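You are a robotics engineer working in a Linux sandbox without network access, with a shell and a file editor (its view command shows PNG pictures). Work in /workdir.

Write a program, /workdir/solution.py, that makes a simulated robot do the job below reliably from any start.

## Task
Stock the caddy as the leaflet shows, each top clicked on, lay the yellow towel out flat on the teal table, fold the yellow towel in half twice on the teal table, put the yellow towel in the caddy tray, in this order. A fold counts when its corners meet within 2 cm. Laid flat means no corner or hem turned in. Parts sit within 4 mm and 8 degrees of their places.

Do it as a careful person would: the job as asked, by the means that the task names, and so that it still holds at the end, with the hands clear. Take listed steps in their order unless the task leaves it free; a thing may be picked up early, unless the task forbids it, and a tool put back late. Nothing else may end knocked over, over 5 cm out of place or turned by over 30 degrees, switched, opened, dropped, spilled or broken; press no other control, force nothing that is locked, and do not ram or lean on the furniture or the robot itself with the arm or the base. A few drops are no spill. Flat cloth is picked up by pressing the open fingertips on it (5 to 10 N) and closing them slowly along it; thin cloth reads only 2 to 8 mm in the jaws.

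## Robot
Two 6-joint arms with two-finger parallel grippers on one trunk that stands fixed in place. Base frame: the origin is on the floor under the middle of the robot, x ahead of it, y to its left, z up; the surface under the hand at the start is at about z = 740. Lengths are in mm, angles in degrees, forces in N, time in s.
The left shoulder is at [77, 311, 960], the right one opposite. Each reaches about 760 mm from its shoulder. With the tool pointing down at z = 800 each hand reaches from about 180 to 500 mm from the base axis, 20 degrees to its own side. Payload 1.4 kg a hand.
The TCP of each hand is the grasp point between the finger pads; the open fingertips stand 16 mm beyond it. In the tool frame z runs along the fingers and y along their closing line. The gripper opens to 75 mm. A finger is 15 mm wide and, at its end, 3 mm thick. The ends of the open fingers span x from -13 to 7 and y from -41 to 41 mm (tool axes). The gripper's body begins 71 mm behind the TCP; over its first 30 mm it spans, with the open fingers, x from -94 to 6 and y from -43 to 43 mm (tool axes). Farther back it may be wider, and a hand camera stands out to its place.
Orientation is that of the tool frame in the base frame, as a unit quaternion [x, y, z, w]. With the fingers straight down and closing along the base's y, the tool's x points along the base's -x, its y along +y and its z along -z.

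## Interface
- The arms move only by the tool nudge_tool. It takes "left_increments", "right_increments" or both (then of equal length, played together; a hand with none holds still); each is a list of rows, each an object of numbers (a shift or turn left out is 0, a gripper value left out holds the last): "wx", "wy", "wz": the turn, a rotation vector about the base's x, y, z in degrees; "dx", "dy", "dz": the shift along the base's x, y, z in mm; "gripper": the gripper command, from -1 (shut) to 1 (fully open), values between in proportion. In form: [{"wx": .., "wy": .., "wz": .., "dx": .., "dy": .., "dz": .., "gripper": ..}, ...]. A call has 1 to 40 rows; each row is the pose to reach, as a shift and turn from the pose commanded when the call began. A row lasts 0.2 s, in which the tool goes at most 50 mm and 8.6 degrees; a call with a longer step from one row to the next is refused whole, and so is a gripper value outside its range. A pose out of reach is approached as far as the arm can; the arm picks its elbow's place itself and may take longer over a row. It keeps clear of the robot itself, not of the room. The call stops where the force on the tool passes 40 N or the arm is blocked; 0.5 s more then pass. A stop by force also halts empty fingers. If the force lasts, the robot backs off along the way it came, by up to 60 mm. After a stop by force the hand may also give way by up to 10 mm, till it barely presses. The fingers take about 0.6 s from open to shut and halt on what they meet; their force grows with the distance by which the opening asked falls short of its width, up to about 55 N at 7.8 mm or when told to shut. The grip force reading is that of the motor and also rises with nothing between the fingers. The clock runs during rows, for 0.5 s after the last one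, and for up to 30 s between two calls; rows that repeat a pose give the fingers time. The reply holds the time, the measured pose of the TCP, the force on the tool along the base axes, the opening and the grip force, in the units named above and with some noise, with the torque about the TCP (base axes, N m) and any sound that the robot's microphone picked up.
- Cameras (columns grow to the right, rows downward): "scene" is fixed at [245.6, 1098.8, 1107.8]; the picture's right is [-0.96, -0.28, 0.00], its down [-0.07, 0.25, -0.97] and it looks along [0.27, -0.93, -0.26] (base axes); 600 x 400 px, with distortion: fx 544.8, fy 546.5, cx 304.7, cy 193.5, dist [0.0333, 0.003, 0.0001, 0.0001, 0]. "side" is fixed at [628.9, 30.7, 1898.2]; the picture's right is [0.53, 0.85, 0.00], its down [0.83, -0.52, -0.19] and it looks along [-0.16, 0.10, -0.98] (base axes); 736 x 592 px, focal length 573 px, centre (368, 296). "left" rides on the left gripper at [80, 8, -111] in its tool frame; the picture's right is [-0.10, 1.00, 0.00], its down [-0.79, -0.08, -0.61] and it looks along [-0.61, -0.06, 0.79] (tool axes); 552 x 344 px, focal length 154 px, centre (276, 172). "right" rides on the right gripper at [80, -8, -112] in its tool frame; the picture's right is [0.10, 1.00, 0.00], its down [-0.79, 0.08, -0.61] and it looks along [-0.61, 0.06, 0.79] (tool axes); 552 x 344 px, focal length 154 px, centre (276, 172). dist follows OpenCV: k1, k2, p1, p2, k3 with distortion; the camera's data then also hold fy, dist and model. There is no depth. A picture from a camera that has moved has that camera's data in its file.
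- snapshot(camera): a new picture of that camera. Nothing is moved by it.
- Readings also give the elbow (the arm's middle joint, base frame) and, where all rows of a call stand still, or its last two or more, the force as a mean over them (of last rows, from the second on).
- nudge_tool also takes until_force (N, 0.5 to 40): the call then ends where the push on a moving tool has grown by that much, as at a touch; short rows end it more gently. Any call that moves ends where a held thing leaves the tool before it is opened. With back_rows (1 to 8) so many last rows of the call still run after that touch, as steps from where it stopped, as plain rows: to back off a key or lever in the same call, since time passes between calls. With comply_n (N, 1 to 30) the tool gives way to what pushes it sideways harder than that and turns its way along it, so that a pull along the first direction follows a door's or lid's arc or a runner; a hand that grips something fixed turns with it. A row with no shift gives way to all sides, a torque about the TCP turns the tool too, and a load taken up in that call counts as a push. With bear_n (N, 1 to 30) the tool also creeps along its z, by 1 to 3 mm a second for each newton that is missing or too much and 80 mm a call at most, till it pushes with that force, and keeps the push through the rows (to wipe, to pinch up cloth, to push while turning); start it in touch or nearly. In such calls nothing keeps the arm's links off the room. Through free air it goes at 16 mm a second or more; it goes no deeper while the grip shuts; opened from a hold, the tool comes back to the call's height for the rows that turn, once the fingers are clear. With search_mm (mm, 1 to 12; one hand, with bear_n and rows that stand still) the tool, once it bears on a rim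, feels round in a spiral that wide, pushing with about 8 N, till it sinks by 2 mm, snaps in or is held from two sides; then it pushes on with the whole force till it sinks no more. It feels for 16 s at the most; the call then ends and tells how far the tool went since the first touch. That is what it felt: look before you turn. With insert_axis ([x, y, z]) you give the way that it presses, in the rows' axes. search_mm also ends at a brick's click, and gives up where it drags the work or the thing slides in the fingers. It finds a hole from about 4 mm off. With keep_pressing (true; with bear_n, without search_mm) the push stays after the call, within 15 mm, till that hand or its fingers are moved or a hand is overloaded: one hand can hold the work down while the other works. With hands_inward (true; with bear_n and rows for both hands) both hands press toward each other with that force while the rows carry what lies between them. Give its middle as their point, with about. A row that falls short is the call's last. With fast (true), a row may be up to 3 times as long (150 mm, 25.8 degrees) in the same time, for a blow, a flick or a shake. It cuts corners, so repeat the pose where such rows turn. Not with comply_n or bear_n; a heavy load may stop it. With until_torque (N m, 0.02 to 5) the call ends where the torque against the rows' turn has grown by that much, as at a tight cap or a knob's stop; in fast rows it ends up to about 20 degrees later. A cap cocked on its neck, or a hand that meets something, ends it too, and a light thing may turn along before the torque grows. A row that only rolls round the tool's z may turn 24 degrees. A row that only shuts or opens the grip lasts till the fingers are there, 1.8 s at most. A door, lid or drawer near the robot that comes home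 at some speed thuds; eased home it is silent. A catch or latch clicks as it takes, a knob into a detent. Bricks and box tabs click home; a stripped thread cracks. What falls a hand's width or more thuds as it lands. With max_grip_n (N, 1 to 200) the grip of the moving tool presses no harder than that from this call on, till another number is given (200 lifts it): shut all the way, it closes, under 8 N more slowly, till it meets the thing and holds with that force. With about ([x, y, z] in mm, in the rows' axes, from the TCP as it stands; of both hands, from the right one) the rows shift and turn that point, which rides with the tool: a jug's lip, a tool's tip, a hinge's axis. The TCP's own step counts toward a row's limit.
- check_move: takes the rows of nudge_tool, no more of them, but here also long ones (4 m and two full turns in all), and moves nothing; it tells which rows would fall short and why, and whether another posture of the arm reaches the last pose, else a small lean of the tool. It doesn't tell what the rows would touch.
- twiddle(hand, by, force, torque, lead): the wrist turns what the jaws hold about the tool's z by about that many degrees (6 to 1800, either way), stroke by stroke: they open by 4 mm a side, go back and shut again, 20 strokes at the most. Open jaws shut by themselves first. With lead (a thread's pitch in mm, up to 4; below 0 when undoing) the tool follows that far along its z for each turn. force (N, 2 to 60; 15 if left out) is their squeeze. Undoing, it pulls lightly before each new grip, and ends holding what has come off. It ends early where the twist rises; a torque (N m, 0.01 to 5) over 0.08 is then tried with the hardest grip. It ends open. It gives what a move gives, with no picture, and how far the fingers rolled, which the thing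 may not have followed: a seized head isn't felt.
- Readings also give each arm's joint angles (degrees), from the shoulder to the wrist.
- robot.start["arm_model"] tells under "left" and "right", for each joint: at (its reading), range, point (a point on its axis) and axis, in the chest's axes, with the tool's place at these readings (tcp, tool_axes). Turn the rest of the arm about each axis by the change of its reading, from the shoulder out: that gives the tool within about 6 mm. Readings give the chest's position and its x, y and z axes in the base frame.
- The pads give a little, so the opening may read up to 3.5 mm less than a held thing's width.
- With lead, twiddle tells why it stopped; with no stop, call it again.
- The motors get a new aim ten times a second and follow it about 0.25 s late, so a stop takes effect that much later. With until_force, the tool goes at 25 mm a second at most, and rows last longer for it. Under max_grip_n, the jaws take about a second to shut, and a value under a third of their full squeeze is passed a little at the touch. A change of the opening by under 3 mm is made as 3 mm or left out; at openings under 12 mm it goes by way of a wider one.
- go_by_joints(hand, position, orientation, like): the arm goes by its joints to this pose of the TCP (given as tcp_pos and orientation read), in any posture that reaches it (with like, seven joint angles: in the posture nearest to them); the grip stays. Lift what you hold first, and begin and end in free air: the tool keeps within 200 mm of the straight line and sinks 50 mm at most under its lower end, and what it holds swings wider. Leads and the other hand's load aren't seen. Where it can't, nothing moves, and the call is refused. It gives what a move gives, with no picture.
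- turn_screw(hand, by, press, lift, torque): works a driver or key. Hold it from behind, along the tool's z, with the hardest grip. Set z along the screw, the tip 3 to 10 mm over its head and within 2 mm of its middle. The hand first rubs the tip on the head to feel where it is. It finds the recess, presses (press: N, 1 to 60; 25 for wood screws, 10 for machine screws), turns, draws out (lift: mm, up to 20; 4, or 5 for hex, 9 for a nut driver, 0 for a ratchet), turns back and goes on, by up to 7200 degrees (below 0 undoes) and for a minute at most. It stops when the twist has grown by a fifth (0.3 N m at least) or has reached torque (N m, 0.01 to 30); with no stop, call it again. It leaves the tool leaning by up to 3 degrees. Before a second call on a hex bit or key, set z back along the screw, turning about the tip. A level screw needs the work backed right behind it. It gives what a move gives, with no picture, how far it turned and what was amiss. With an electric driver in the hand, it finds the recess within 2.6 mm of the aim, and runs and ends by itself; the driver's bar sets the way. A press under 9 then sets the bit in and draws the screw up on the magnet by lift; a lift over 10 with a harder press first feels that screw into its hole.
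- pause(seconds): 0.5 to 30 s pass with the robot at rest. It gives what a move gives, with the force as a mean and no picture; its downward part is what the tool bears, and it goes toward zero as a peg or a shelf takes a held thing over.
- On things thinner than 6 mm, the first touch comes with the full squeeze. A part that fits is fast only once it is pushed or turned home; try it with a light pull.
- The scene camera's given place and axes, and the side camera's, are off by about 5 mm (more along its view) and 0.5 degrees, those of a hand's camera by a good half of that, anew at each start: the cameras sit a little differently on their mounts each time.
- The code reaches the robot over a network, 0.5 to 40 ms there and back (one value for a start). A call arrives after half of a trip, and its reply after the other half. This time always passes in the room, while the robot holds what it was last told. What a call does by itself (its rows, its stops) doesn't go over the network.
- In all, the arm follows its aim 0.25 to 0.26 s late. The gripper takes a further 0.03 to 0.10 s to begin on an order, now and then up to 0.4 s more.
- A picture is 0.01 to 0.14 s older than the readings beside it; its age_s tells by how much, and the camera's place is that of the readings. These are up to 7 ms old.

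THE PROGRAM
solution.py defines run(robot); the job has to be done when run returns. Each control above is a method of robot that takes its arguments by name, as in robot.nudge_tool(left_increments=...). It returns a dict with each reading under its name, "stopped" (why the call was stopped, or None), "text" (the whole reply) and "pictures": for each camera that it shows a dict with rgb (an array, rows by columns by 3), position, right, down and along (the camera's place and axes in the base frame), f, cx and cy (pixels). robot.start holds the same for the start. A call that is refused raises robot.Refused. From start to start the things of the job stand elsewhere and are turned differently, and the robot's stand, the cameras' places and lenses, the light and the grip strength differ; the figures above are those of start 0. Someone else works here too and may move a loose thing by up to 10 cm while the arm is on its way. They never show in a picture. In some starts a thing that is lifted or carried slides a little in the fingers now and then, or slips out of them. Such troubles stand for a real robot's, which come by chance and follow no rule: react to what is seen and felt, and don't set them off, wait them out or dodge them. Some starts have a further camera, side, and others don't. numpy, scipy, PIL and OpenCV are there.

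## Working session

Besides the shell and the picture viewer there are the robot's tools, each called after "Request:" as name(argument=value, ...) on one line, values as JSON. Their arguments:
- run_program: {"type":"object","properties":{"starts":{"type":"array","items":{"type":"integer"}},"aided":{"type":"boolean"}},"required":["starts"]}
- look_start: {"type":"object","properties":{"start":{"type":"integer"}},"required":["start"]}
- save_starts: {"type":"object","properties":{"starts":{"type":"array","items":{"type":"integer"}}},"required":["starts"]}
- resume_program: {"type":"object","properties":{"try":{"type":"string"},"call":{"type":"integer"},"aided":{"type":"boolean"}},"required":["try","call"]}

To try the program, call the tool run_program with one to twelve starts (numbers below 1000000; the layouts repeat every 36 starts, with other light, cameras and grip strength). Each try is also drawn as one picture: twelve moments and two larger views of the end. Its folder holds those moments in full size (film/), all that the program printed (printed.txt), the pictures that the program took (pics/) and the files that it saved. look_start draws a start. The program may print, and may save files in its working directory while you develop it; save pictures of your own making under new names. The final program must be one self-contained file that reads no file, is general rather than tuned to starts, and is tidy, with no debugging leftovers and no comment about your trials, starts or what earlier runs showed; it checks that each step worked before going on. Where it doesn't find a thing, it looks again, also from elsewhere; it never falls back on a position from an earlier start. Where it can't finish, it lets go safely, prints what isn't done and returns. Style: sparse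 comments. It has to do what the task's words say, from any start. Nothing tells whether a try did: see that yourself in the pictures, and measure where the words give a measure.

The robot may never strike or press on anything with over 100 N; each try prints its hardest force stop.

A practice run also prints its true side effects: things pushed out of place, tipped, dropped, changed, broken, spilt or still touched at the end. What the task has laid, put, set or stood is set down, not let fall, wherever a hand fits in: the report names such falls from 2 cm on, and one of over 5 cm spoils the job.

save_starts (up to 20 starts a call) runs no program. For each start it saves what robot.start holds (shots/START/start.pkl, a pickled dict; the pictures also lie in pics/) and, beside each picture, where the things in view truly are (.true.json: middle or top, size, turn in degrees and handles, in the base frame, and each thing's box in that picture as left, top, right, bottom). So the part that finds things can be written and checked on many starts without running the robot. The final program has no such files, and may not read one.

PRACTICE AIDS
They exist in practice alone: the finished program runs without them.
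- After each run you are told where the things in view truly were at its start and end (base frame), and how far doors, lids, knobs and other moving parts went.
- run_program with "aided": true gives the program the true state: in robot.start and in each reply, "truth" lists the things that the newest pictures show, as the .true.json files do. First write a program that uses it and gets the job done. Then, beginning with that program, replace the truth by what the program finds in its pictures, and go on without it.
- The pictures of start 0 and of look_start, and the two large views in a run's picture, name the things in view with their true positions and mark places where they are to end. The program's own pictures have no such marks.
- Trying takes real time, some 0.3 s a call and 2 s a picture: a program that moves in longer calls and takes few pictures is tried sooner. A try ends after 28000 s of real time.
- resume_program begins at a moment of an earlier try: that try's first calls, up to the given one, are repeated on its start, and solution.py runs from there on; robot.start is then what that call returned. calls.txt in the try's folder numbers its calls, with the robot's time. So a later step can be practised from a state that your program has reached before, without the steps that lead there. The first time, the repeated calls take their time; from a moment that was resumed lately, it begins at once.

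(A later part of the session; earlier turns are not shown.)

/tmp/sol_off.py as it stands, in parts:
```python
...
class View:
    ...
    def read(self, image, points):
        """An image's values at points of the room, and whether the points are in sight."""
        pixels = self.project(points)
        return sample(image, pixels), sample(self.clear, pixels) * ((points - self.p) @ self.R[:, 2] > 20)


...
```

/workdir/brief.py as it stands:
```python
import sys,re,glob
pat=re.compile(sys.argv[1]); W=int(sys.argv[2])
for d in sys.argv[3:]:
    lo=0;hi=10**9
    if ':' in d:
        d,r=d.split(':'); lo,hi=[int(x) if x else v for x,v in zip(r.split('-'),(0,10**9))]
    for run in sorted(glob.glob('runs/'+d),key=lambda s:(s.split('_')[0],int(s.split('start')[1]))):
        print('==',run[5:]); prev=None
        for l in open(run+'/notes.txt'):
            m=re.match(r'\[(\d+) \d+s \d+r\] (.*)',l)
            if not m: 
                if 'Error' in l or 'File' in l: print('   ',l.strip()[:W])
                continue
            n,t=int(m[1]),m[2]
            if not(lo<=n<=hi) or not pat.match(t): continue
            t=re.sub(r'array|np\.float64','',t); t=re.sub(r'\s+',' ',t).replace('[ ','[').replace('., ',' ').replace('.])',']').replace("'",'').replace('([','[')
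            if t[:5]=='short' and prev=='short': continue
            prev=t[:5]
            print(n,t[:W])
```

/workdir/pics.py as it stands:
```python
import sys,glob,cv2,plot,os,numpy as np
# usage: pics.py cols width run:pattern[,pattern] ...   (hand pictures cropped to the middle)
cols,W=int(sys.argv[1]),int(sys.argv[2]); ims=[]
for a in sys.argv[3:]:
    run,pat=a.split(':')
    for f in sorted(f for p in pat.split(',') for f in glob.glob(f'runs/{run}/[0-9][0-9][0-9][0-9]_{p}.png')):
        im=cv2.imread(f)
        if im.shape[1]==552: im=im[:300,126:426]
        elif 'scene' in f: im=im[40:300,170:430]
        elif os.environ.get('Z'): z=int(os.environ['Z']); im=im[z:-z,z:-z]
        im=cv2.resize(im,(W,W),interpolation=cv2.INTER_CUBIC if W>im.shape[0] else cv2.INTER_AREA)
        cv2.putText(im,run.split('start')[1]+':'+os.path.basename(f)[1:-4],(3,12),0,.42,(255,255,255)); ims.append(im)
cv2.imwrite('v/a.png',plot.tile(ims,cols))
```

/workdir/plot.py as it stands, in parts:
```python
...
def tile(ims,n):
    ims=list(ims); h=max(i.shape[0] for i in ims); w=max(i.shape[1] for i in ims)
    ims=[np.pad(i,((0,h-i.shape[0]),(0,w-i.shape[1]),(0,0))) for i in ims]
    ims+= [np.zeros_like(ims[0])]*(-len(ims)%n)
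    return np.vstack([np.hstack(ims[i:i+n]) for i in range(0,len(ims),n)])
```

Request:
run_program(starts=[58,69,40,64,51,49,53,56,52,38,47,63], aided=true)

```text
start 58: the program ran to its end; ended at 533 s after 322 calls; force stops 1, the hardest at 40 N; side effects: none; picture: runs/032_start58/film.png
truly, at the start (base frame, mm): wax tin middle [407.0, -58.0, 760.0], turned 60.0 degrees; wax applicator middle [583.0, -83.0, 759.0], turned -60.0 degrees; polish bottle middle [314.0, -51.0, 789.0], turned -20.0 degrees; wax tin lid middle [593.0, -193.0, 746.0], turned -128.0 degrees; polish cap middle [310.0, -177.0, 750.0], turned -24.0 degrees; applicator grip middle [337.0, -277.0, 754.0], turned -151.0 degrees; yellow towel middle [380.0, -392.0, 763.0], its own corners [[392.0, -392.0, 743.0], [316.0, -500.0, 750.0], [433.0, -476.0, 764.0], [470.0, -283.0, 743.0]], 28% lying open; teal table top [591.0, -150.0, 740.0], turned -90.0 degrees; caddy tray top [420.0, 190.0, 748.0], turned -90.0 degrees; waxing caddy middle [420.0, 155.0, 755.0], turned -90.0 degrees
truly, at the end (base frame, mm): wax tin middle [349.0, 42.0, 768.0], turned 63.0 degrees; wax applicator middle [420.0, 41.0, 767.0], turned -5.0 degrees; polish bottle middle [492.0, 43.0, 797.0], turned 3.0 degrees; wax tin lid middle [349.0, 42.0, 784.0], turned -153.0 degrees; polish cap middle [492.0, 43.0, 842.0], turned 7.0 degrees; applicator grip middle [420.0, 41.0, 790.0], turned -77.0 degrees; yellow towel middle [395.0, 21.0, 766.0], its own corners [[434.0, -173.0, 745.0], [335.0, -27.0, 756.0], [430.0, 224.0, 751.0], [284.0, 60.0, 747.0]], 54% lying open; teal table top [591.0, -150.0, 740.0], turned -90.0 degrees; caddy tray top [420.0, 190.0, 748.0], turned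 -90.0 degrees; waxing caddy middle [420.0, 155.0, 755.0], turned -90.0 degrees
Not done: lay the towel flat, fold it twice and put it in the tray (the towel is not to be found).

start 69: the program ran to its end; ended at 545 s after 332 calls; force stops 0; side effects: none; picture: runs/032_start69/film.png
truly, at the start (base frame, mm): wax tin middle [313.0, -196.0, 760.0], turned -124.0 degrees; wax applicator middle [382.0, 8.0, 759.0], turned 13.0 degrees; polish bottle middle [637.0, -39.0, 789.0], turned 74.0 degrees; wax tin lid middle [530.0, -22.0, 746.0], turned 145.0 degrees; polish cap middle [412.0, -78.0, 750.0], turned 92.0 degrees; applicator grip middle [581.0, -192.0, 754.0], turned 132.0 degrees; yellow towel middle [387.0, -390.0, 764.0], its own corners [[395.0, -380.0, 743.0], [287.0, -489.0, 743.0], [416.0, -470.0, 776.0], [474.0, -279.0, 743.0]], 28% lying open; teal table top [591.0, -100.0, 740.0], turned -90.0 degrees; caddy tray top [420.0, 240.0, 748.0], turned -90.0 degrees; waxing caddy middle [420.0, 205.0, 755.0], turned -90.0 degrees
truly, at the end (base frame, mm): wax tin middle [348.0, 93.0, 768.0], turned -93.0 degrees; wax applicator middle [419.0, 93.0, 767.0], turned 55.0 degrees; polish bottle middle [491.0, 93.0, 797.0], turned 124.0 degrees; wax tin lid middle [348.0, 93.0, 784.0], turned 100.0 degrees; polish cap middle [491.0, 93.0, 842.0], turned 113.0 degrees; applicator grip middle [419.0, 93.0, 790.0], turned -161.0 degrees; yellow towel middle [408.0, 230.0, 764.0], its own corners [[341.0, 320.0, 767.0], [363.0, 321.0, 759.0], [364.0, 321.0, 753.0], [343.0, 320.0, 751.0]], 24% lying open; teal table top [591.0, -100.0, 740.0], turned -90.0 degrees; caddy tray top [420.0, 240.0, 748.0], turned -90.0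 degrees; waxing caddy middle [420.0, 205.0, 755.0], turned -90.0 degrees

start 40: the program ran to its end; ended at 513 s after 322 calls; force stops 0; side effects: none; picture: runs/032_start40/film.png
truly, at the start (base frame, mm): wax tin middle [393.0, -69.0, 760.0], turned 145.0 degrees; wax applicator middle [433.0, 62.0, 759.0], turned 13.0 degrees; polish bottle middle [515.0, 85.0, 789.0], turned -35.0 degrees; wax tin lid middle [542.0, -6.0, 746.0], turned -95.0 degrees; polish cap middle [662.0, -65.0, 750.0], turned 154.0 degrees; applicator grip middle [641.0, 38.0, 754.0], turned -167.0 degrees; yellow towel middle [506.0, -260.0, 758.0], its own corners [[504.0, -253.0, 743.0], [470.0, -412.0, 743.0], [637.0, -327.0, 743.0], [534.0, -105.0, 743.0]], 39% lying open; teal table top [641.0, 0.0, 740.0], turned -90.0 degrees; caddy tray top [470.0, 340.0, 748.0], turned -90.0 degrees; waxing caddy middle [470.0, 305.0, 755.0], turned -90.0 degrees
truly, at the end (base frame, mm): wax tin middle [398.0, 193.0, 768.0], turned 146.0 degrees; wax applicator middle [469.0, 192.0, 767.0], turned 44.0 degrees; polish bottle middle [541.0, 192.0, 797.0], turned -23.0 degrees; wax tin lid middle [398.0, 193.0, 784.0], turned -124.0 degrees; polish cap middle [541.0, 192.0, 842.0], turned -135.0 degrees; applicator grip middle [469.0, 192.0, 790.0], turned -158.0 degrees; yellow towel middle [461.0, 333.0, 764.0], its own corners [[402.0, 413.0, 757.0], [407.0, 430.0, 765.0], [392.0, 419.0, 770.0], [392.0, 416.0, 751.0]], 25% lying open; teal table top [641.0, 0.0, 740.0], turned -90.0 degrees; caddy tray top [470.0, 340.0, 748.0], turned -90.0 degrees; waxing caddy middle [470.0, 305.0, 755.0], turned -90.0 degrees

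start 64: the program ran to its end; ended at 650 s after 403 calls; force stops 0; side effects: none; picture: runs/032_start64/film.png
truly, at the start (base frame, mm): wax tin middle [520.0, 41.0, 760.0], turned -135.0 degrees; wax applicator middle [696.0, 161.0, 759.0], turned 65.0 degrees; polish bottle middle [519.0, 116.0, 789.0], turned -3.0 degrees; wax tin lid middle [645.0, 68.0, 746.0], turned 35.0 degrees; polish cap middle [353.0, 130.0, 750.0], turned -150.0 degrees; applicator grip middle [417.0, 77.0, 754.0], turned -79.0 degrees; yellow towel middle [548.0, -212.0, 762.0], its own corners [[556.0, -207.0, 743.0], [444.0, -321.0, 751.0], [592.0, -291.0, 788.0], [632.0, -100.0, 743.0]], 30% lying open; teal table top [641.0, 50.0, 740.0], turned -90.0 degrees; caddy tray top [470.0, 390.0, 748.0], turned -90.0 degrees; waxing caddy middle [470.0, 355.0, 755.0], turned -90.0 degrees
truly, at the end (base frame, mm): wax tin middle [397.0, 242.0, 768.0], turned -130.0 degrees; wax applicator middle [469.0, 243.0, 767.0], turned 55.0 degrees; polish bottle middle [542.0, 243.0, 797.0], turned 12.0 degrees; wax tin lid middle [397.0, 242.0, 784.0], turned 46.0 degrees; polish cap middle [542.0, 243.0, 842.0], turned -127.0 degrees; applicator grip middle [469.0, 243.0, 790.0], turned -55.0 degrees; yellow towel middle [518.0, -130.0, 743.0], its own corners [[348.0, 25.0, 744.0], [367.0, -301.0, 743.0], [687.0, -280.0, 743.0], [669.0, 36.0, 753.0]], 100% lying open; teal table top [641.0, 50.0, 740.0], turned -90.0 degrees; caddy tray top [470.0, 390.0, 748.0], turned -90.0 degrees; waxing caddy middle [470.0, 355.0, 755.0], turned -90.0 degrees
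Not done: lay the towel flat, fold it twice and put it in the tray (the towel would not come out right).

start 51: the program ran to its end; ended at 653 s after 394 calls; force stops 0; side effects: none; picture: runs/032_start51/film.png
truly, at the start (base frame, mm): wax tin middle [472.0, -56.0, 760.0], turned 91.0 degrees; wax applicator middle [279.0, -165.0, 759.0], turned 37.0 degrees; polish bottle middle [356.0, -88.0, 789.0], turned 84.0 degrees; wax tin lid middle [443.0, -169.0, 746.0], turned 59.0 degrees; polish cap middle [534.0, -95.0, 750.0], turned 118.0 degrees; applicator grip middle [206.0, -72.0, 754.0], turned 10.0 degrees; yellow towel middle [350.0, -427.0, 763.0], its own corners [[351.0, -413.0, 743.0], [307.0, -553.0, 746.0], [431.0, -504.0, 765.0], [407.0, -286.0, 743.0]], 32% lying open; teal table top [491.0, -150.0, 740.0], turned -90.0 degrees; caddy tray top [320.0, 190.0, 748.0], turned -90.0 degrees; waxing caddy middle [320.0, 155.0, 755.0], turned -90.0 degrees; leaflet middle [624.0, 262.0, 873.0], turned -92.0 degrees
truly, at the end (base frame, mm): wax tin middle [248.0, 41.0, 768.0], turned 33.0 degrees; wax applicator middle [320.0, 43.0, 767.0], turned 72.0 degrees; polish bottle middle [393.0, 42.0, 797.0], turned 100.0 degrees; wax tin lid middle [248.0, 41.0, 784.0], turned 64.0 degrees; polish cap middle [393.0, 42.0, 842.0], turned 176.0 degrees; applicator grip middle [320.0, 43.0, 790.0], turned -40.0 degrees; yellow towel middle [315.0, 176.0, 764.0], its own corners [[269.0, 268.0, 765.0], [245.0, 271.0, 761.0], [244.0, 268.0, 751.0], [276.0, 266.0, 754.0]], 25% lying open; teal table top [491.0, -150.0, 740.0], turned -90.0 degrees; caddy tray top [320.0, 190.0, 748.0], turned -90.0 degrees; waxing caddy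 middle [320.0, 155.0, 755.0], turned -90.0 degrees; leaflet middle [624.0, 262.0, 873.0], turned -92.0 degrees

start 49: the program ran to its end; ended at 503 s after 329 calls; force stops 0; side effects: none; picture: runs/032_start49/film.png
truly, at the start (base frame, mm): wax tin middle [335.0, -140.0, 760.0], turned -82.0 degrees; wax applicator middle [399.0, -56.0, 759.0], turned 151.0 degrees; polish bottle middle [533.0, 64.0, 789.0], turned 152.0 degrees; wax tin lid middle [230.0, -164.0, 746.0], turned -88.0 degrees; polish cap middle [348.0, 12.0, 750.0], turned -69.0 degrees; applicator grip middle [198.0, 9.0, 754.0], turned 105.0 degrees; yellow towel middle [349.0, -399.0, 760.0], its own corners [[350.0, -399.0, 742.0], [284.0, -537.0, 743.0], [421.0, -486.0, 743.0], [407.0, -257.0, 743.0]], 35% lying open; teal table top [491.0, -100.0, 740.0], turned -90.0 degrees; caddy tray top [320.0, 240.0, 748.0], turned -90.0 degrees; waxing caddy middle [320.0, 205.0, 755.0], turned -90.0 degrees; leaflet middle [606.0, 338.0, 873.0], turned -83.0 degrees
truly, at the end (base frame, mm): wax tin middle [247.0, 92.0, 768.0], turned -102.0 degrees; wax applicator middle [321.0, 92.0, 767.0], turned 173.0 degrees; polish bottle middle [393.0, 91.0, 797.0], turned 146.0 degrees; wax tin lid middle [247.0, 92.0, 784.0], turned -123.0 degrees; polish cap middle [393.0, 91.0, 842.0], turned -56.0 degrees; applicator grip middle [321.0, 92.0, 790.0], turned 101.0 degrees; yellow towel middle [306.0, 229.0, 763.0], its own corners [[234.0, 315.0, 763.0], [254.0, 325.0, 753.0], [248.0, 310.0, 757.0], [242.0, 310.0, 752.0]], 25% lying open; teal table top [491.0, -100.0, 740.0], turned -90.0 degrees; caddy tray top [320.0, 240.0, 748.0], turned -90.0 degrees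; waxing caddy middle [320.0, 205.0, 755.0], turned -90.0 degrees; leaflet middle [606.0, 338.0, 873.0], turned -83.0 degrees

start 53: the program ran to its end; ended at 569 s after 348 calls; force stops 0; side effects: none; picture: runs/032_start53/film.png
truly, at the start (base frame, mm): wax tin middle [321.0, -7.0, 760.0], turned 62.0 degrees; wax applicator middle [527.0, -142.0, 759.0], turned -179.0 degrees; polish bottle middle [463.0, -85.0, 789.0], turned -95.0 degrees; wax tin lid middle [341.0, -89.0, 746.0], turned 93.0 degrees; polish cap middle [565.0, 11.0, 750.0], turned 103.0 degrees; applicator grip middle [290.0, -168.0, 754.0], turned -130.0 degrees; yellow towel middle [395.0, -421.0, 761.0], its own corners [[405.0, -428.0, 743.0], [266.0, -507.0, 754.0], [412.0, -507.0, 771.0], [499.0, -327.0, 743.0]], 31% lying open; teal table top [541.0, -100.0, 740.0], turned -90.0 degrees; caddy tray top [370.0, 240.0, 748.0], turned -90.0 degrees; waxing caddy middle [370.0, 205.0, 755.0], turned -90.0 degrees
truly, at the end (base frame, mm): wax tin middle [298.0, 92.0, 768.0], turned 70.0 degrees; wax applicator middle [370.0, 92.0, 767.0], turned -47.0 degrees; polish bottle middle [442.0, 93.0, 797.0], turned -80.0 degrees; wax tin lid middle [298.0, 92.0, 784.0], turned 90.0 degrees; polish cap middle [442.0, 93.0, 842.0], turned 170.0 degrees; applicator grip middle [370.0, 92.0, 790.0], turned -85.0 degrees; yellow towel middle [363.0, 230.0, 763.0], its own corners [[289.0, 319.0, 759.0], [325.0, 327.0, 758.0], [323.0, 320.0, 754.0], [292.0, 323.0, 751.0]], 26% lying open; teal table top [541.0, -100.0, 740.0], turned -90.0 degrees; caddy tray top [370.0, 240.0, 748.0], turned -90.0 degrees; waxing caddy middle [370.0, 205.0, 755.0],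 turned -90.0 degrees

start 56: the program ran to its end; ended at 461 s after 301 calls; force stops 0; side effects: none; picture: runs/032_start56/film.png
truly, at the start (base frame, mm): wax tin middle [328.0, 26.0, 760.0], turned 177.0 degrees; wax applicator middle [302.0, 205.0, 759.0], turned 66.0 degrees; polish bottle middle [553.0, 176.0, 789.0], turned 121.0 degrees; wax tin lid middle [537.0, 57.0, 746.0], turned 73.0 degrees; polish cap middle [436.0, 199.0, 750.0], turned -67.0 degrees; applicator grip middle [382.0, 94.0, 754.0], turned -108.0 degrees; yellow towel middle [371.0, -170.0, 762.0], its own corners [[376.0, -167.0, 743.0], [265.0, -285.0, 747.0], [395.0, -251.0, 784.0], [464.0, -53.0, 743.0]], 31% lying open; teal table top [491.0, 100.0, 740.0], turned -90.0 degrees; caddy tray top [320.0, 440.0, 748.0], turned -90.0 degrees; waxing caddy middle [320.0, 405.0, 755.0], turned -90.0 degrees; leaflet middle [610.0, 482.0, 873.0], turned -100.0 degrees
truly, at the end (base frame, mm): wax tin middle [249.0, 293.0, 768.0], turned 146.0 degrees; wax applicator middle [321.0, 292.0, 767.0], turned 85.0 degrees; polish bottle middle [392.0, 293.0, 797.0], turned 133.0 degrees; wax tin lid middle [249.0, 293.0, 784.0], turned 9.0 degrees; polish cap middle [392.0, 293.0, 842.0], turned -53.0 degrees; applicator grip middle [321.0, 292.0, 790.0], turned -138.0 degrees; yellow towel middle [317.0, 432.0, 765.0], its own corners [[269.0, 525.0, 759.0], [246.0, 523.0, 756.0], [244.0, 517.0, 751.0], [274.0, 520.0, 753.0]], 24% lying open; teal table top [491.0, 100.0, 740.0], turned -90.0 degrees; caddy tray top [320.0, 440.0, 748.0], turned -90.0 degrees; waxing caddy middle [320.0, 405.0, 755.0], turned -90.0 degrees; leaflet middle [610.0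, 482.0, 873.0], turned -100.0 degrees

start 52: the program ran to its end; ended at 598 s after 375 calls; force stops 0; side effects: none; picture: runs/032_start52/film.png
truly, at the start (base frame, mm): wax tin middle [250.0, -3.0, 760.0], turned -15.0 degrees; wax applicator middle [536.0, 22.0, 759.0], turned 10.0 degrees; polish bottle middle [507.0, -91.0, 789.0], turned -9.0 degrees; wax tin lid middle [386.0, -23.0, 746.0], turned -75.0 degrees; polish cap middle [291.0, -226.0, 750.0], turned 19.0 degrees; applicator grip middle [233.0, -165.0, 754.0], turned 144.0 degrees; yellow towel middle [318.0, -357.0, 762.0], its own corners [[331.0, -357.0, 743.0], [188.0, -435.0, 747.0], [326.0, -441.0, 777.0], [425.0, -268.0, 743.0]], 31% lying open; teal table top [491.0, -50.0, 740.0], turned -90.0 degrees; caddy tray top [320.0, 290.0, 748.0], turned -90.0 degrees; waxing caddy middle [320.0, 255.0, 755.0], turned -90.0 degrees; leaflet middle [604.0, 335.0, 873.0], turned -95.0 degrees
truly, at the end (base frame, mm): wax tin middle [249.0, 142.0, 768.0], turned -28.0 degrees; wax applicator middle [320.0, 141.0, 767.0], turned -7.0 degrees; polish bottle middle [392.0, 142.0, 797.0], turned 42.0 degrees; wax tin lid middle [249.0, 142.0, 784.0], turned -116.0 degrees; polish cap middle [392.0, 142.0, 842.0], turned 59.0 degrees; applicator grip middle [320.0, 141.0, 790.0], turned 168.0 degrees; yellow towel middle [398.0, -214.0, 751.0], its own corners [[333.0, -135.0, 756.0], [311.0, -145.0, 750.0], [308.0, -136.0, 743.0], [335.0, -134.0, 750.0]], 29% lying open; teal table top [491.0, -50.0, 740.0], turned -90.0 degrees; caddy tray top [320.0, 290.0, 748.0], turned -90.0 degrees; waxing caddy middle [320.0, 255.0, 755.0], turned -90.0 degrees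; leaflet middle [604.0, 335.0, 873.0], turned -95.0 degrees
Not done: lay the towel flat, fold it twice and put it in the tray (the towel would not come out right).

start 38: the program ran to its end; ended at 528 s after 329 calls; force stops 0; side effects: none; picture: runs/032_start38/film.png
truly, at the start (base frame, mm): wax tin middle [636.0, -157.0, 760.0], turned -37.0 degrees; wax applicator middle [383.0, -191.0, 759.0], turned 64.0 degrees; polish bottle middle [556.0, 4.0, 789.0], turned -73.0 degrees; wax tin lid middle [475.0, -114.0, 746.0], turned 28.0 degrees; polish cap middle [345.0, -83.0, 750.0], turned -77.0 degrees; applicator grip middle [573.0, -86.0, 754.0], turned -3.0 degrees; yellow towel middle [450.0, -425.0, 761.0], its own corners [[450.0, -418.0, 742.0], [383.0, -529.0, 764.0], [519.0, -501.0, 770.0], [494.0, -282.0, 743.0]], 34% lying open; teal table top [541.0, -150.0, 740.0], turned -90.0 degrees; caddy tray top [370.0, 190.0, 748.0], turned -90.0 degrees; waxing caddy middle [370.0, 155.0, 755.0], turned -90.0 degrees
truly, at the end (base frame, mm): wax tin middle [298.0, 42.0, 768.0], turned 42.0 degrees; wax applicator middle [369.0, 43.0, 767.0], turned 80.0 degrees; polish bottle middle [442.0, 43.0, 797.0], turned -77.0 degrees; wax tin lid middle [298.0, 42.0, 784.0], turned -49.0 degrees; polish cap middle [442.0, 43.0, 842.0], turned -57.0 degrees; applicator grip middle [369.0, 43.0, 790.0], turned 68.0 degrees; yellow towel middle [365.0, 176.0, 768.0], its own corners [[297.0, 253.0, 752.0], [286.0, 254.0, 763.0], [313.0, 267.0, 766.0], [317.0, 253.0, 765.0]], 22% lying open; teal table top [541.0, -150.0, 740.0], turned -90.0 degrees; caddy tray top [370.0, 190.0, 748.0], turned -90.0 degrees; waxing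 caddy middle [370.0, 155.0, 755.0], turned -90.0 degrees

start 47: the program ran to its end; ended at 487 s after 308 calls; force stops 0; side effects: none; picture: runs/032_start47/film.png
truly, at the start (base frame, mm): wax tin middle [380.0, 36.0, 760.0], turned -68.0 degrees; wax applicator middle [275.0, 55.0, 759.0], turned -156.0 degrees; polish bottle middle [531.0, 128.0, 789.0], turned -84.0 degrees; wax tin lid middle [272.0, -104.0, 746.0], turned 14.0 degrees; polish cap middle [586.0, 31.0, 750.0], turned 174.0 degrees; applicator grip middle [445.0, -50.0, 754.0], turned 1.0 degrees; yellow towel middle [365.0, -273.0, 759.0], its own corners [[356.0, -273.0, 742.0], [322.0, -438.0, 743.0], [492.0, -321.0, 743.0], [410.0, -124.0, 743.0]], 40% lying open; teal table top [541.0, 0.0, 740.0], turned -90.0 degrees; caddy tray top [370.0, 340.0, 748.0], turned -90.0 degrees; waxing caddy middle [370.0, 305.0, 755.0], turned -90.0 degrees
truly, at the end (base frame, mm): wax tin middle [298.0, 192.0, 768.0], turned -98.0 degrees; wax applicator middle [369.0, 192.0, 767.0], turned -111.0 degrees; polish bottle middle [441.0, 193.0, 797.0], turned -79.0 degrees; wax tin lid middle [298.0, 192.0, 784.0], turned 52.0 degrees; polish cap middle [441.0, 193.0, 842.0], turned -175.0 degrees; applicator grip middle [369.0, 192.0, 790.0], turned 24.0 degrees; yellow towel middle [360.0, 337.0, 765.0], its own corners [[315.0, 424.0, 762.0], [307.0, 419.0, 772.0], [279.0, 414.0, 756.0], [292.0, 428.0, 751.0]], 25% lying open; teal table top [541.0, 0.0, 740.0], turned -90.0 degrees; caddy tray top [370.0, 340.0, 748.0], turned -90.0 degrees; waxing caddy middle [370.0, 305.0, 755.0], turned -90.0 degrees; leaflet middle [675.0, 423.0, 873.0], turned -92.0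 degrees

start 63: the program ran to its end; ended at 570 s after 352 calls; force stops 0; side effects: none; picture: runs/032_start63/film.png
truly, at the start (base frame, mm): wax tin middle [556.0, 148.0, 760.0], turned -15.0 degrees; wax applicator middle [419.0, -24.0, 759.0], turned -154.0 degrees; polish bottle middle [722.0, 79.0, 789.0], turned -124.0 degrees; wax tin lid middle [589.0, 34.0, 746.0], turned -99.0 degrees; polish cap middle [365.0, 111.0, 750.0], turned 121.0 degrees; applicator grip middle [450.0, 58.0, 754.0], turned -23.0 degrees; yellow towel middle [555.0, -204.0, 761.0], its own corners [[564.0, -210.0, 743.0], [430.0, -293.0, 753.0], [583.0, -289.0, 780.0], [653.0, -107.0, 743.0]], 31% lying open; teal table top [641.0, 50.0, 740.0], turned -90.0 degrees; caddy tray top [470.0, 390.0, 748.0], turned -90.0 degrees; waxing caddy middle [470.0, 355.0, 755.0], turned -90.0 degrees
truly, at the end (base frame, mm): wax tin middle [398.0, 243.0, 768.0], turned -23.0 degrees; wax applicator middle [469.0, 242.0, 767.0], turned -119.0 degrees; polish bottle middle [542.0, 242.0, 797.0], turned -126.0 degrees; wax tin lid middle [398.0, 243.0, 784.0], turned -23.0 degrees; polish cap middle [542.0, 242.0, 842.0], turned 147.0 degrees; applicator grip middle [469.0, 242.0, 790.0], turned 2.0 degrees; yellow towel middle [459.0, 385.0, 766.0], its own corners [[394.0, 453.0, 751.0], [383.0, 469.0, 770.0], [392.0, 473.0, 761.0], [391.0, 462.0, 756.0]], 24% lying open; teal table top [641.0, 50.0, 740.0], turned -90.0 degrees; caddy tray top [470.0, 390.0, 748.0], turned -90.0 degrees; waxing caddy middle [470.0, 355.0, 755.0], turned -90.0 degrees
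```

```bash
cd /workdir; python3 fs.py '032*' | cut -c1-220; python3 brief.py 'draw up|\] over \[..left' 170 '032*' | sed 's/array//g' | cut -c1-200
```

```text
032_38        half L  31  -2 R  16  10 | aside L  33  -3 R  18   6 | qu   30   2,  25  12,   6   0 z14 S 30 | end   20   0,  16  14, -11   1 z23 S 31 |
032_40        half L  11   5 R   4   6 | aside L  11   3 R   5   4 | qu   10   1,  14  19,   7   6 z24 S 23 | end   10  -3,  15  14,   0   3 z30 S 20 |
032_47        half L  29   2 R  24   7 | aside L  29   2 R  26   5 | qu   29   1,  25  -2,  -1 -11 z12 S 32 | end   23  -4,  15  -9, -13 -14 z16 S 37 |
032_49        half L  10   1 R  15   3 | aside L  11   1 R  15   3 | aside L  10  -2 R  14  -2 | qu   10  -5,  16  11,   2  -6 z19 S 22 | end    6   0,  12  15,  -8   5 z23 S 22 |
032_51        half L  34   6 R  22  10 | aside L  35   5 R  21  11 | qu   35   9,  25   4,   3   2 z16 S 36 | end   32  -2,  25   0,   1   3 z21 S 32 |
032_52        half L  25   1 R  21   9 | aside L  26   2 R  19   6 |
032_53        half L  34  -2 R  34   1 | aside L  34  -1 R  30   4 | qu   33  -1,  35   3,   3 -11 z16 S 35 | end   31  -3,  33   4,  -3  -4 z19 S 36 |
032_56        half L  25   4 R  21  14 | aside L  26   4 R  18   9 | qu   27   4,  24   5,   4  -1 z10 S 27 | end   30   3,  25   8,   2   6 z16 S 30 |
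032_58       
032_63        half L   5   5 R   1  15 | aside L   6   3 R   0  13 | qu    3   5,   5  12,   0   9 z26 S 13 | end   -3   9,  -2  20, -11  16 z30 S 20 |
032_64       
032_69        half L  21   2 R  16   8 | aside L  21   3 R  16  10 | qu   21   5,  25   7,   8  -3 z21 S 25 | end   21   1,  20   1,  -2   0 z27 S 23 |
half 10 median [25.  2. 18.  8.] std [10.  3.  9.  4.]
aside 11 median [26.  2. 18.  6.] std [10.  2.  8.  4.]
qu 9 median [27.  2. 25.  7.  3. -1.] std [11.  4.  8.  6.  3.  7.]
end 9 median [21.  0. 16.  8. -3.  3.] std [11.  4.  9.  9.  5.  8.]
== 032_start38
273 draw up [0. 0.] dragged [-2.1 -1.9] lack [29.7 30.7] needed [27. 27.7]
276 draw up [19.3 20.1] dragged [16.9 13.6] lack [33.6 25.8] needed [41.3 37.7]
== 032_start40
265 draw up [0. 0.] dragged [2. 5.4] lack [-6.6 0.4] needed [3.8 7.9]
268 draw up [0.3 0.4] dragged [2. 6.] lack [-6.7 0.6] needed [-1.8 4.1]
== 032_start47
251 draw up [0. 0.] dragged [3.5 -0.4] lack [25.2 32.2] needed [24.1 28.6]
254 draw up [16.1 19.9] dragged [20.4 17.7] lack [27.2 32.6] needed [34.6 41.7]
== 032_start49
259 draw up [0. 0.] dragged [-1.4 -1.1] lack [26.1 10.6] needed [24.7 14.6]
262 draw up [15.6 3.4] dragged [2.1 0.3] lack [9.1 11.1] needed [24.7 14.5]
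== 032_start51
324 draw up [0. 0.] dragged [8. -0.1] lack [26.4 22.5] needed [24.9 22.3]
327 draw up [16.3 14.2] dragged [24.6 15. ] lack [25.7 23.5] needed [34.3 30.8]
== 032_start52
337 draw up [0. 0.] dragged [-1.7 -3.9] lack [24.8 34.1] needed [23.8 29.9]
340 draw up [14.8 21.9] dragged [12.8 16.1] lack [29.8 33.6] needed [35.3 44. ]
== 032_start53
281 draw up [0. 0.] dragged [-3.4 2.9] lack [22.1 31.6] needed [22. 28.3]
284 draw up [12.1 20.7] dragged [7.5 22.8] lack [21.3 30.9] needed [28.3 41.1]
== 032_start56
244 draw up [0. 0.] dragged [2.1 -1.1] lack [29.9 30.8] needed [27.1 27.7]
247 draw up [19.2 19.2] dragged [18. 14.3] lack [29.4 28.4] needed [38.9 38.7]
== 032_start58
== 032_start63
294 draw up [0. 0.] dragged [6.6 -9.8] lack [-4.1 22.3] needed [5. 22.2]
297 draw up [0.8 11.8] dragged [7.3 -8.4] lack [-3.9 6.2] needed [0.5 19.8]
== 032_start64
== 032_start69
269 draw up [0. 0.] dragged [1.5 -4.7] lack [10.6 12.2] needed [14.6 15.6]
272 draw up [7.1 7.1] dragged [2. -4.5] lack [-1.3 11. ] needed [9.8 17. ]
```

```bash
cd /workdir && cat > t60.py <<'E'
import re,glob,cv2,plot,sys
ims=[]; B=sys.argv[1]
for s in map(int,sys.argv[2:]):
    L=open(f'runs/{B}_start{s}/notes.txt').read().splitlines()
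    i=[k for k,l in enumerate(L) if "] over [('left" in l][0]; o=int(L[i][1:].split()[0])
    l=[l for l in L[i:] if '] shape' in l][0]; n=int(l[1:].split()[0])
    im=cv2.imread(f'runs/{B}_start{s}/{n:04d}_shape.png'); im=cv2.resize(im[100:300,40:360],None,fx=1.35,fy=1.35,interpolation=cv2.INTER_CUBIC); cv2.putText(im,str(s),(3,14),0,.5,(255,255,255))
    f=lambda k,side:cv2.resize(cv2.imread(f'runs/{B}_start{s}/{k:04d}_over_{side}.png')[70:205,236:316],None,fx=2,fy=2,interpolation=cv2.INTER_CUBIC)
    ims.append(cv2.hconcat([f(o-1,'right'),im,f(o-2,'left')]))
cv2.imwrite('v/a.png',plot.tile(ims,2))
E
python3 t60.py 032 69 40 63 53 51 49 38 47
```

```text
(no output)
```

View /workdir/v/a.png

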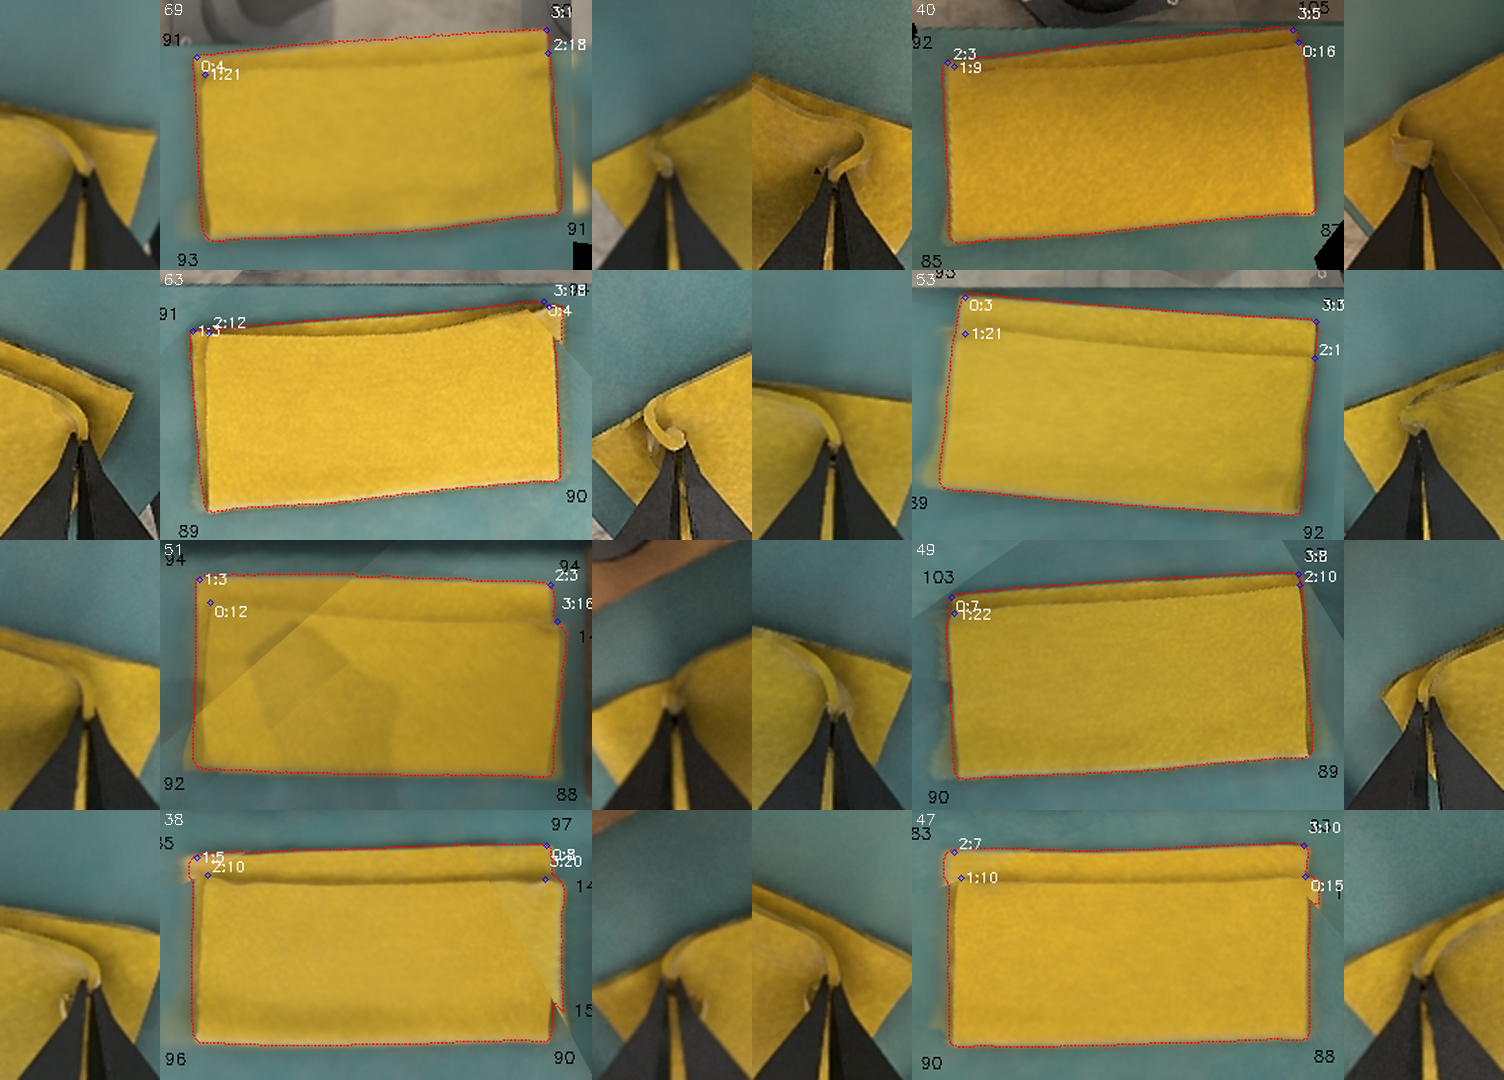

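```bash
cd /workdir && sed -n '/checkpoint pass/,$p' runs/032_start58/notes.txt | grep -v agrees | sed 's/array//g' | cut -c1-210 | tail -42; python3 brief.py 'flat\?|lay |drag|ABANDON|fold plans|pair' 170 '032_start64' | cut -c1-190
```

```text
[213 313s 762r] take right yaw 2 tilt 0 al 0.97 bite 29.00 [ 450.4 -248.7] moved [ 5.3 -0.5] angle 87 true 3 at [ 16.7 -35.9   3. ]
[215 320s 792r] shut [(3.7, ([-0.5,  5.5,  4.5]), np.float64(8.6))]
[217 322s 804r] taken [('right', 3.6, ([ 453., -274.,   10.]))] (394 -394 3) (318 -502 10) (437 -478 24) (471 -280 3)
[217 322s 804r] drag right [ 453.3 -259.9] [ 36.7 212.4]
[219 327s 837r] checkpoint pass
[228 339s 864r] shape (371 -335 3) (444 -454 3) (558 -288 23) (516 -56 3) open 0.57 top 39.00 area 0.55 SPREAD 404.46
[228 339s 864r] flat? [211.  274.3 335.1 217.1] stray 26.69 area 0.55 [ 86.2  68.   78.9 101.3]
[228 339s 865r] pair 2.94 [493.7 -28.3] [ 297.1 -299.6] 17.57
[231 344s 875r] take left yaw -17 tilt 25 al 0.97 bite 29.00 [493.7 -28.3] moved [ 2.7 -4.9] angle 83 true 3 at [ 20.1 -23.    3. ]
[231 344s 875r] take right yaw -65 tilt 0 al 0.97 bite 29.00 [ 297.1 -299.6] moved [-0.1 -7.5] angle 102 true 0 at [ 74.5 -27.9   3. ]
[233 351s 909r] shut [(4.0, ([1.8, 3.4, 3.2]), np.float64(9.7)), (4.2, ([-2.4, -0.5,  5.2]), np.float64(12.8))]
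[236 353s 922r] taken [('left', 4.0, ([493., -59.,  10.])), ('right', 4.1, ([ 322., -298.,   12.]))] (370 -336 3) (445 -453 3) (558 -288 23) (514 -51 7)
[239 360s 958r] stretch 329.80 315.49 [-0.5 -1.  -0.3] [-0.5  3.9 -0.6]
[242 360s 963r] taut [('left', 3.9, ([320., -64., 367.])), ('right', 4.0, ([ 317., -379.,  368.]))] (341 -369 293) (320 -425 174) (355 -104 124) (331 -56 347)
[242 360s 963r] lay -1 664.59 304.59
[246 371s 1033r] laid [('left', 3.0, ([309., -74.,   8.])), ('right', 4.0, ([ 311., -379.,    9.]))] (376 -373 3) (524 -421 3) (566 -96 3) (311 -55 7)
[247 374s 1051r] checkpoint pass
[253 386s 1078r] shape (363 -379 3) (511 -425 3) (549 -101 3) (299 -58 3) open 0.79 top 19.00 area 0.78 SPREAD 423.83
[253 386s 1078r] flat? [232.2 331.7 288.8 338.3] stray 12.65 area 0.78 [109.2  90.2  91.   98.7]
[253 386s 1079r] pair 3.76 [550.1 -99.8] [ 513.3 -429.4] 21.41
[258 396s 1101r] take left yaw -33 tilt 37 al 0.97 bite 29.00 [550.1 -99.8] moved [-0.1  1.1] angle 87 true 2 at [-0.6 -2.4  3. ]
[258 396s 1101r] take right yaw 22 tilt 0 al 0.97 bite 29.00 [ 513.3 -429.4] moved [-0.6 -0.1] angle 89 true 1 at [-1.2  4.5  3. ]
[260 404s 1135r] shut [(4.1, ([2.6, 1.5, 0.1]), np.float64(7.4)), (4.1, ([ 2.9, -5.1,  2. ]), np.float64(8.0))]
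[264 407s 1156r] taken [('left', 2.2, ([ 533., -120.,    6.])), ('right', 4.0, ([ 496., -407.,    8.]))] (364 -379 3) (497 -407 7) (528 -117 10) (299 -58 3)
[267 415s 1191r] stretch 326.72 311.96 [ 1.7 -2.5  0.8] [-0.3  3.1 -0.7]
[270 415s 1195r] taut [('left', 2.0, ([321., -67., 367.])), ('right', 3.9, ([ 316., -378.,  364.]))] (326 -383 51) (323 -373 365) (316 -65 371) (324 -55 51)
[270 415s 1195r] lay 1 215 587.59
[271 417s 1204r] course left [5, 11, -18, 9, -18]
[274 424s 1235r] laid [('left', 1.0, ([586., -71.,   6.])), ('right', 3.7, ([ 583., -377.,    6.]))] (274 -398 5) (589 -372 6) (579 -70 11) (264 -69 3)
[275 427s 1246r] checkpoint pass
[281 440s 1267r] shape (274 -398 5) (602 -387 5) (590 -63 8) (265 -69 3) open 1.00 top 8.00 area 1.00 SPREAD 463.35
[281 440s 1267r] flat? [336.2 328.2 330.7 332.1] stray 5.58 area 1.00 [92.6 87.7 90.8 94.5]
[281 440s 1268r] fold plans 2.49 True [ 9.8 18.7]
[286 450s 1284r] take left yaw -15 tilt 43 al 0.87 bite 29.00 [594.  -62.2] moved [-1.1  0.3] angle 88 true 2 at [-2.5 -1.3  8. ]
[286 450s 1284r] take right yaw 21 tilt 25 al 0.87 bite 29.00 [ 608.3 -390. ] moved [-2.8  0.3] angle 88 true 1 at [-3.   2.6  5. ]
[288 457s 1308r] shut [(2.0, ([0.9, 1.1, 0.3]), np.float64(9.4)), (3.9, ([ 3.3, -5.4,  1.8]), np.float64(8.0))]
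[292 461s 1334r] taken [('left', 2.0, ([581., -84.,   7.])), ('right', 3.6, ([ 589., -368.,    6.]))] (278 -397 5) (589 -368 5) (577 -82 11) (270 -68 3)
[292 461s 1334r] arch left twist -92.92 1 0 end [298.  -87.6]
[292 461s 1334r] arch right twist 86.86 1 0 end [ 308.6 -370.3]
[293 467s 1371r] ABANDON [('left', 0.8), ('right', 3.5)]
[294 471s 1390r] stopped: stopped in row 15 (right hand): the force on the tool passed its limit at 40 N (the readings are from after the stop); the commanded pose is now the measured one
[297 478s 1432r] checkpoint pass
== 032_start64
203 flat? [191.2 225.6 183.6 141.5] stray 29.82 area 0.31 [92. 98. 94.2 109.3]
203 pair 2.16 [626.3 -68.3] [452.6 -328.1] inf
203 pair 1.85 [626.3 -68.3] [640.7 -293.4] inf
203 pair 1.51 [626.3 -68.3] [490.3 -191.6] inf
203 pair 1.44 [490.3 -191.6] [640.7 -293.4] inf
203 pair 1.43 [490.3 -191.6] [452.6 -328.1] inf
212 drag right [627. -78.8] [-75.1 134.7]
217 flat? [331.1 284.9 332.7 81.6] stray 20.74 area 0.57 [93.4 94. 94. 126.7]
217 pair 3.29 [749. -119.9] [499.6 -337.7] inf
217 pair 2.33 [532. 64.7] [749. -119.9] inf
217 pair 1.65 [532. 64.7] [469.1 -262. ] 15.94
217 pair 1.47 [749. -119.9] [469.1 -262. ] inf
224 drag right [481.8 -264.6] [-84.1 0.4]
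234 flat? [0. 0. 0. 0.] stray inf area 0.59 None
234 pair 3.13 [693.9 -197. ] [392.6 -333.2] inf
234 pair 2.26 [555. 54.3] [693.9 -197. ] 32.94
251 lay 1 257.12 645.12
261 flat? [333.5 266.9 362.8 333.2] stray 35.83 area 0.95 [95.9 93.2 22.2 89.1]
261 pair 3.64 [356.3 106.7] [336.5 -225.9] 3.95
275 lay -1 722.12 362.12
286 flat? [332.4 331.5 338. 335.8] stray 3.97 area 1.01 [92. 93. 86.6 86.5]
286 fold plans -0.49 False [34.3 37. ]
286 pair 3.70 [683.4 44.8] [680.5 -286.7] inf
286 pair 2.91 [345.4 48.8] [348.1 -287. ] 4.11
300 lay -1 722.12 362.12
311 flat? [333.7 331.1 336.9 335.2] stray 4.62 area 1.00 [90.3 93.1 87. 87.3]
311 fold plans -0.58 False [33.6 33.5]
311 pair 3.70 [681.6 45.8] [678.2 -285.2] inf
311 pair 2.94 [344.8 52.8] [344.6 -282.5] 4.17
325 lay 1 257.12 645.12
336 flat? [328. 324. 321.9 336.1] stray 12.60 area 0.99 [93.6 96.6 91.8 86. ]
336 pair 3.20 [382.6 63.3] [358.4 -271.9] 3.41
349 lay -1 722.12 362.12
360 flat? [330.3 331.1 333.8 334.4] stray 4.65 area 1.00 [87.8 98.3 91.2 94.3]
360 fold plans -1.39 False [39.4 34.9]
360 pair 3.52 [684.4 61. ] [676.3 -270. ] inf
360 pair 2.88 [350.6 63.7] [346. -270.6] 4.09
374 lay -1 722.12 362.12
382 flat? [330.4 332.2 339.8 330.4] stray 5.10 area 1.00 [96.5 89.7 86.7 90.4]
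382 fold plans -0.82 False [36.4 33.2]
382 pair 3.60 [679.5 42.2] [674.7 -288.2] inf
382 pair 2.81 [347.5 56.4] [344.3 -283.3] 4.09
396 lay 1 257.12 645.12
```

```bash
cd /workdir && python3 pics.py 6 280 '032_start58:shape,taut_scene' '032_start64:shape'
```

```text
(no output)
```

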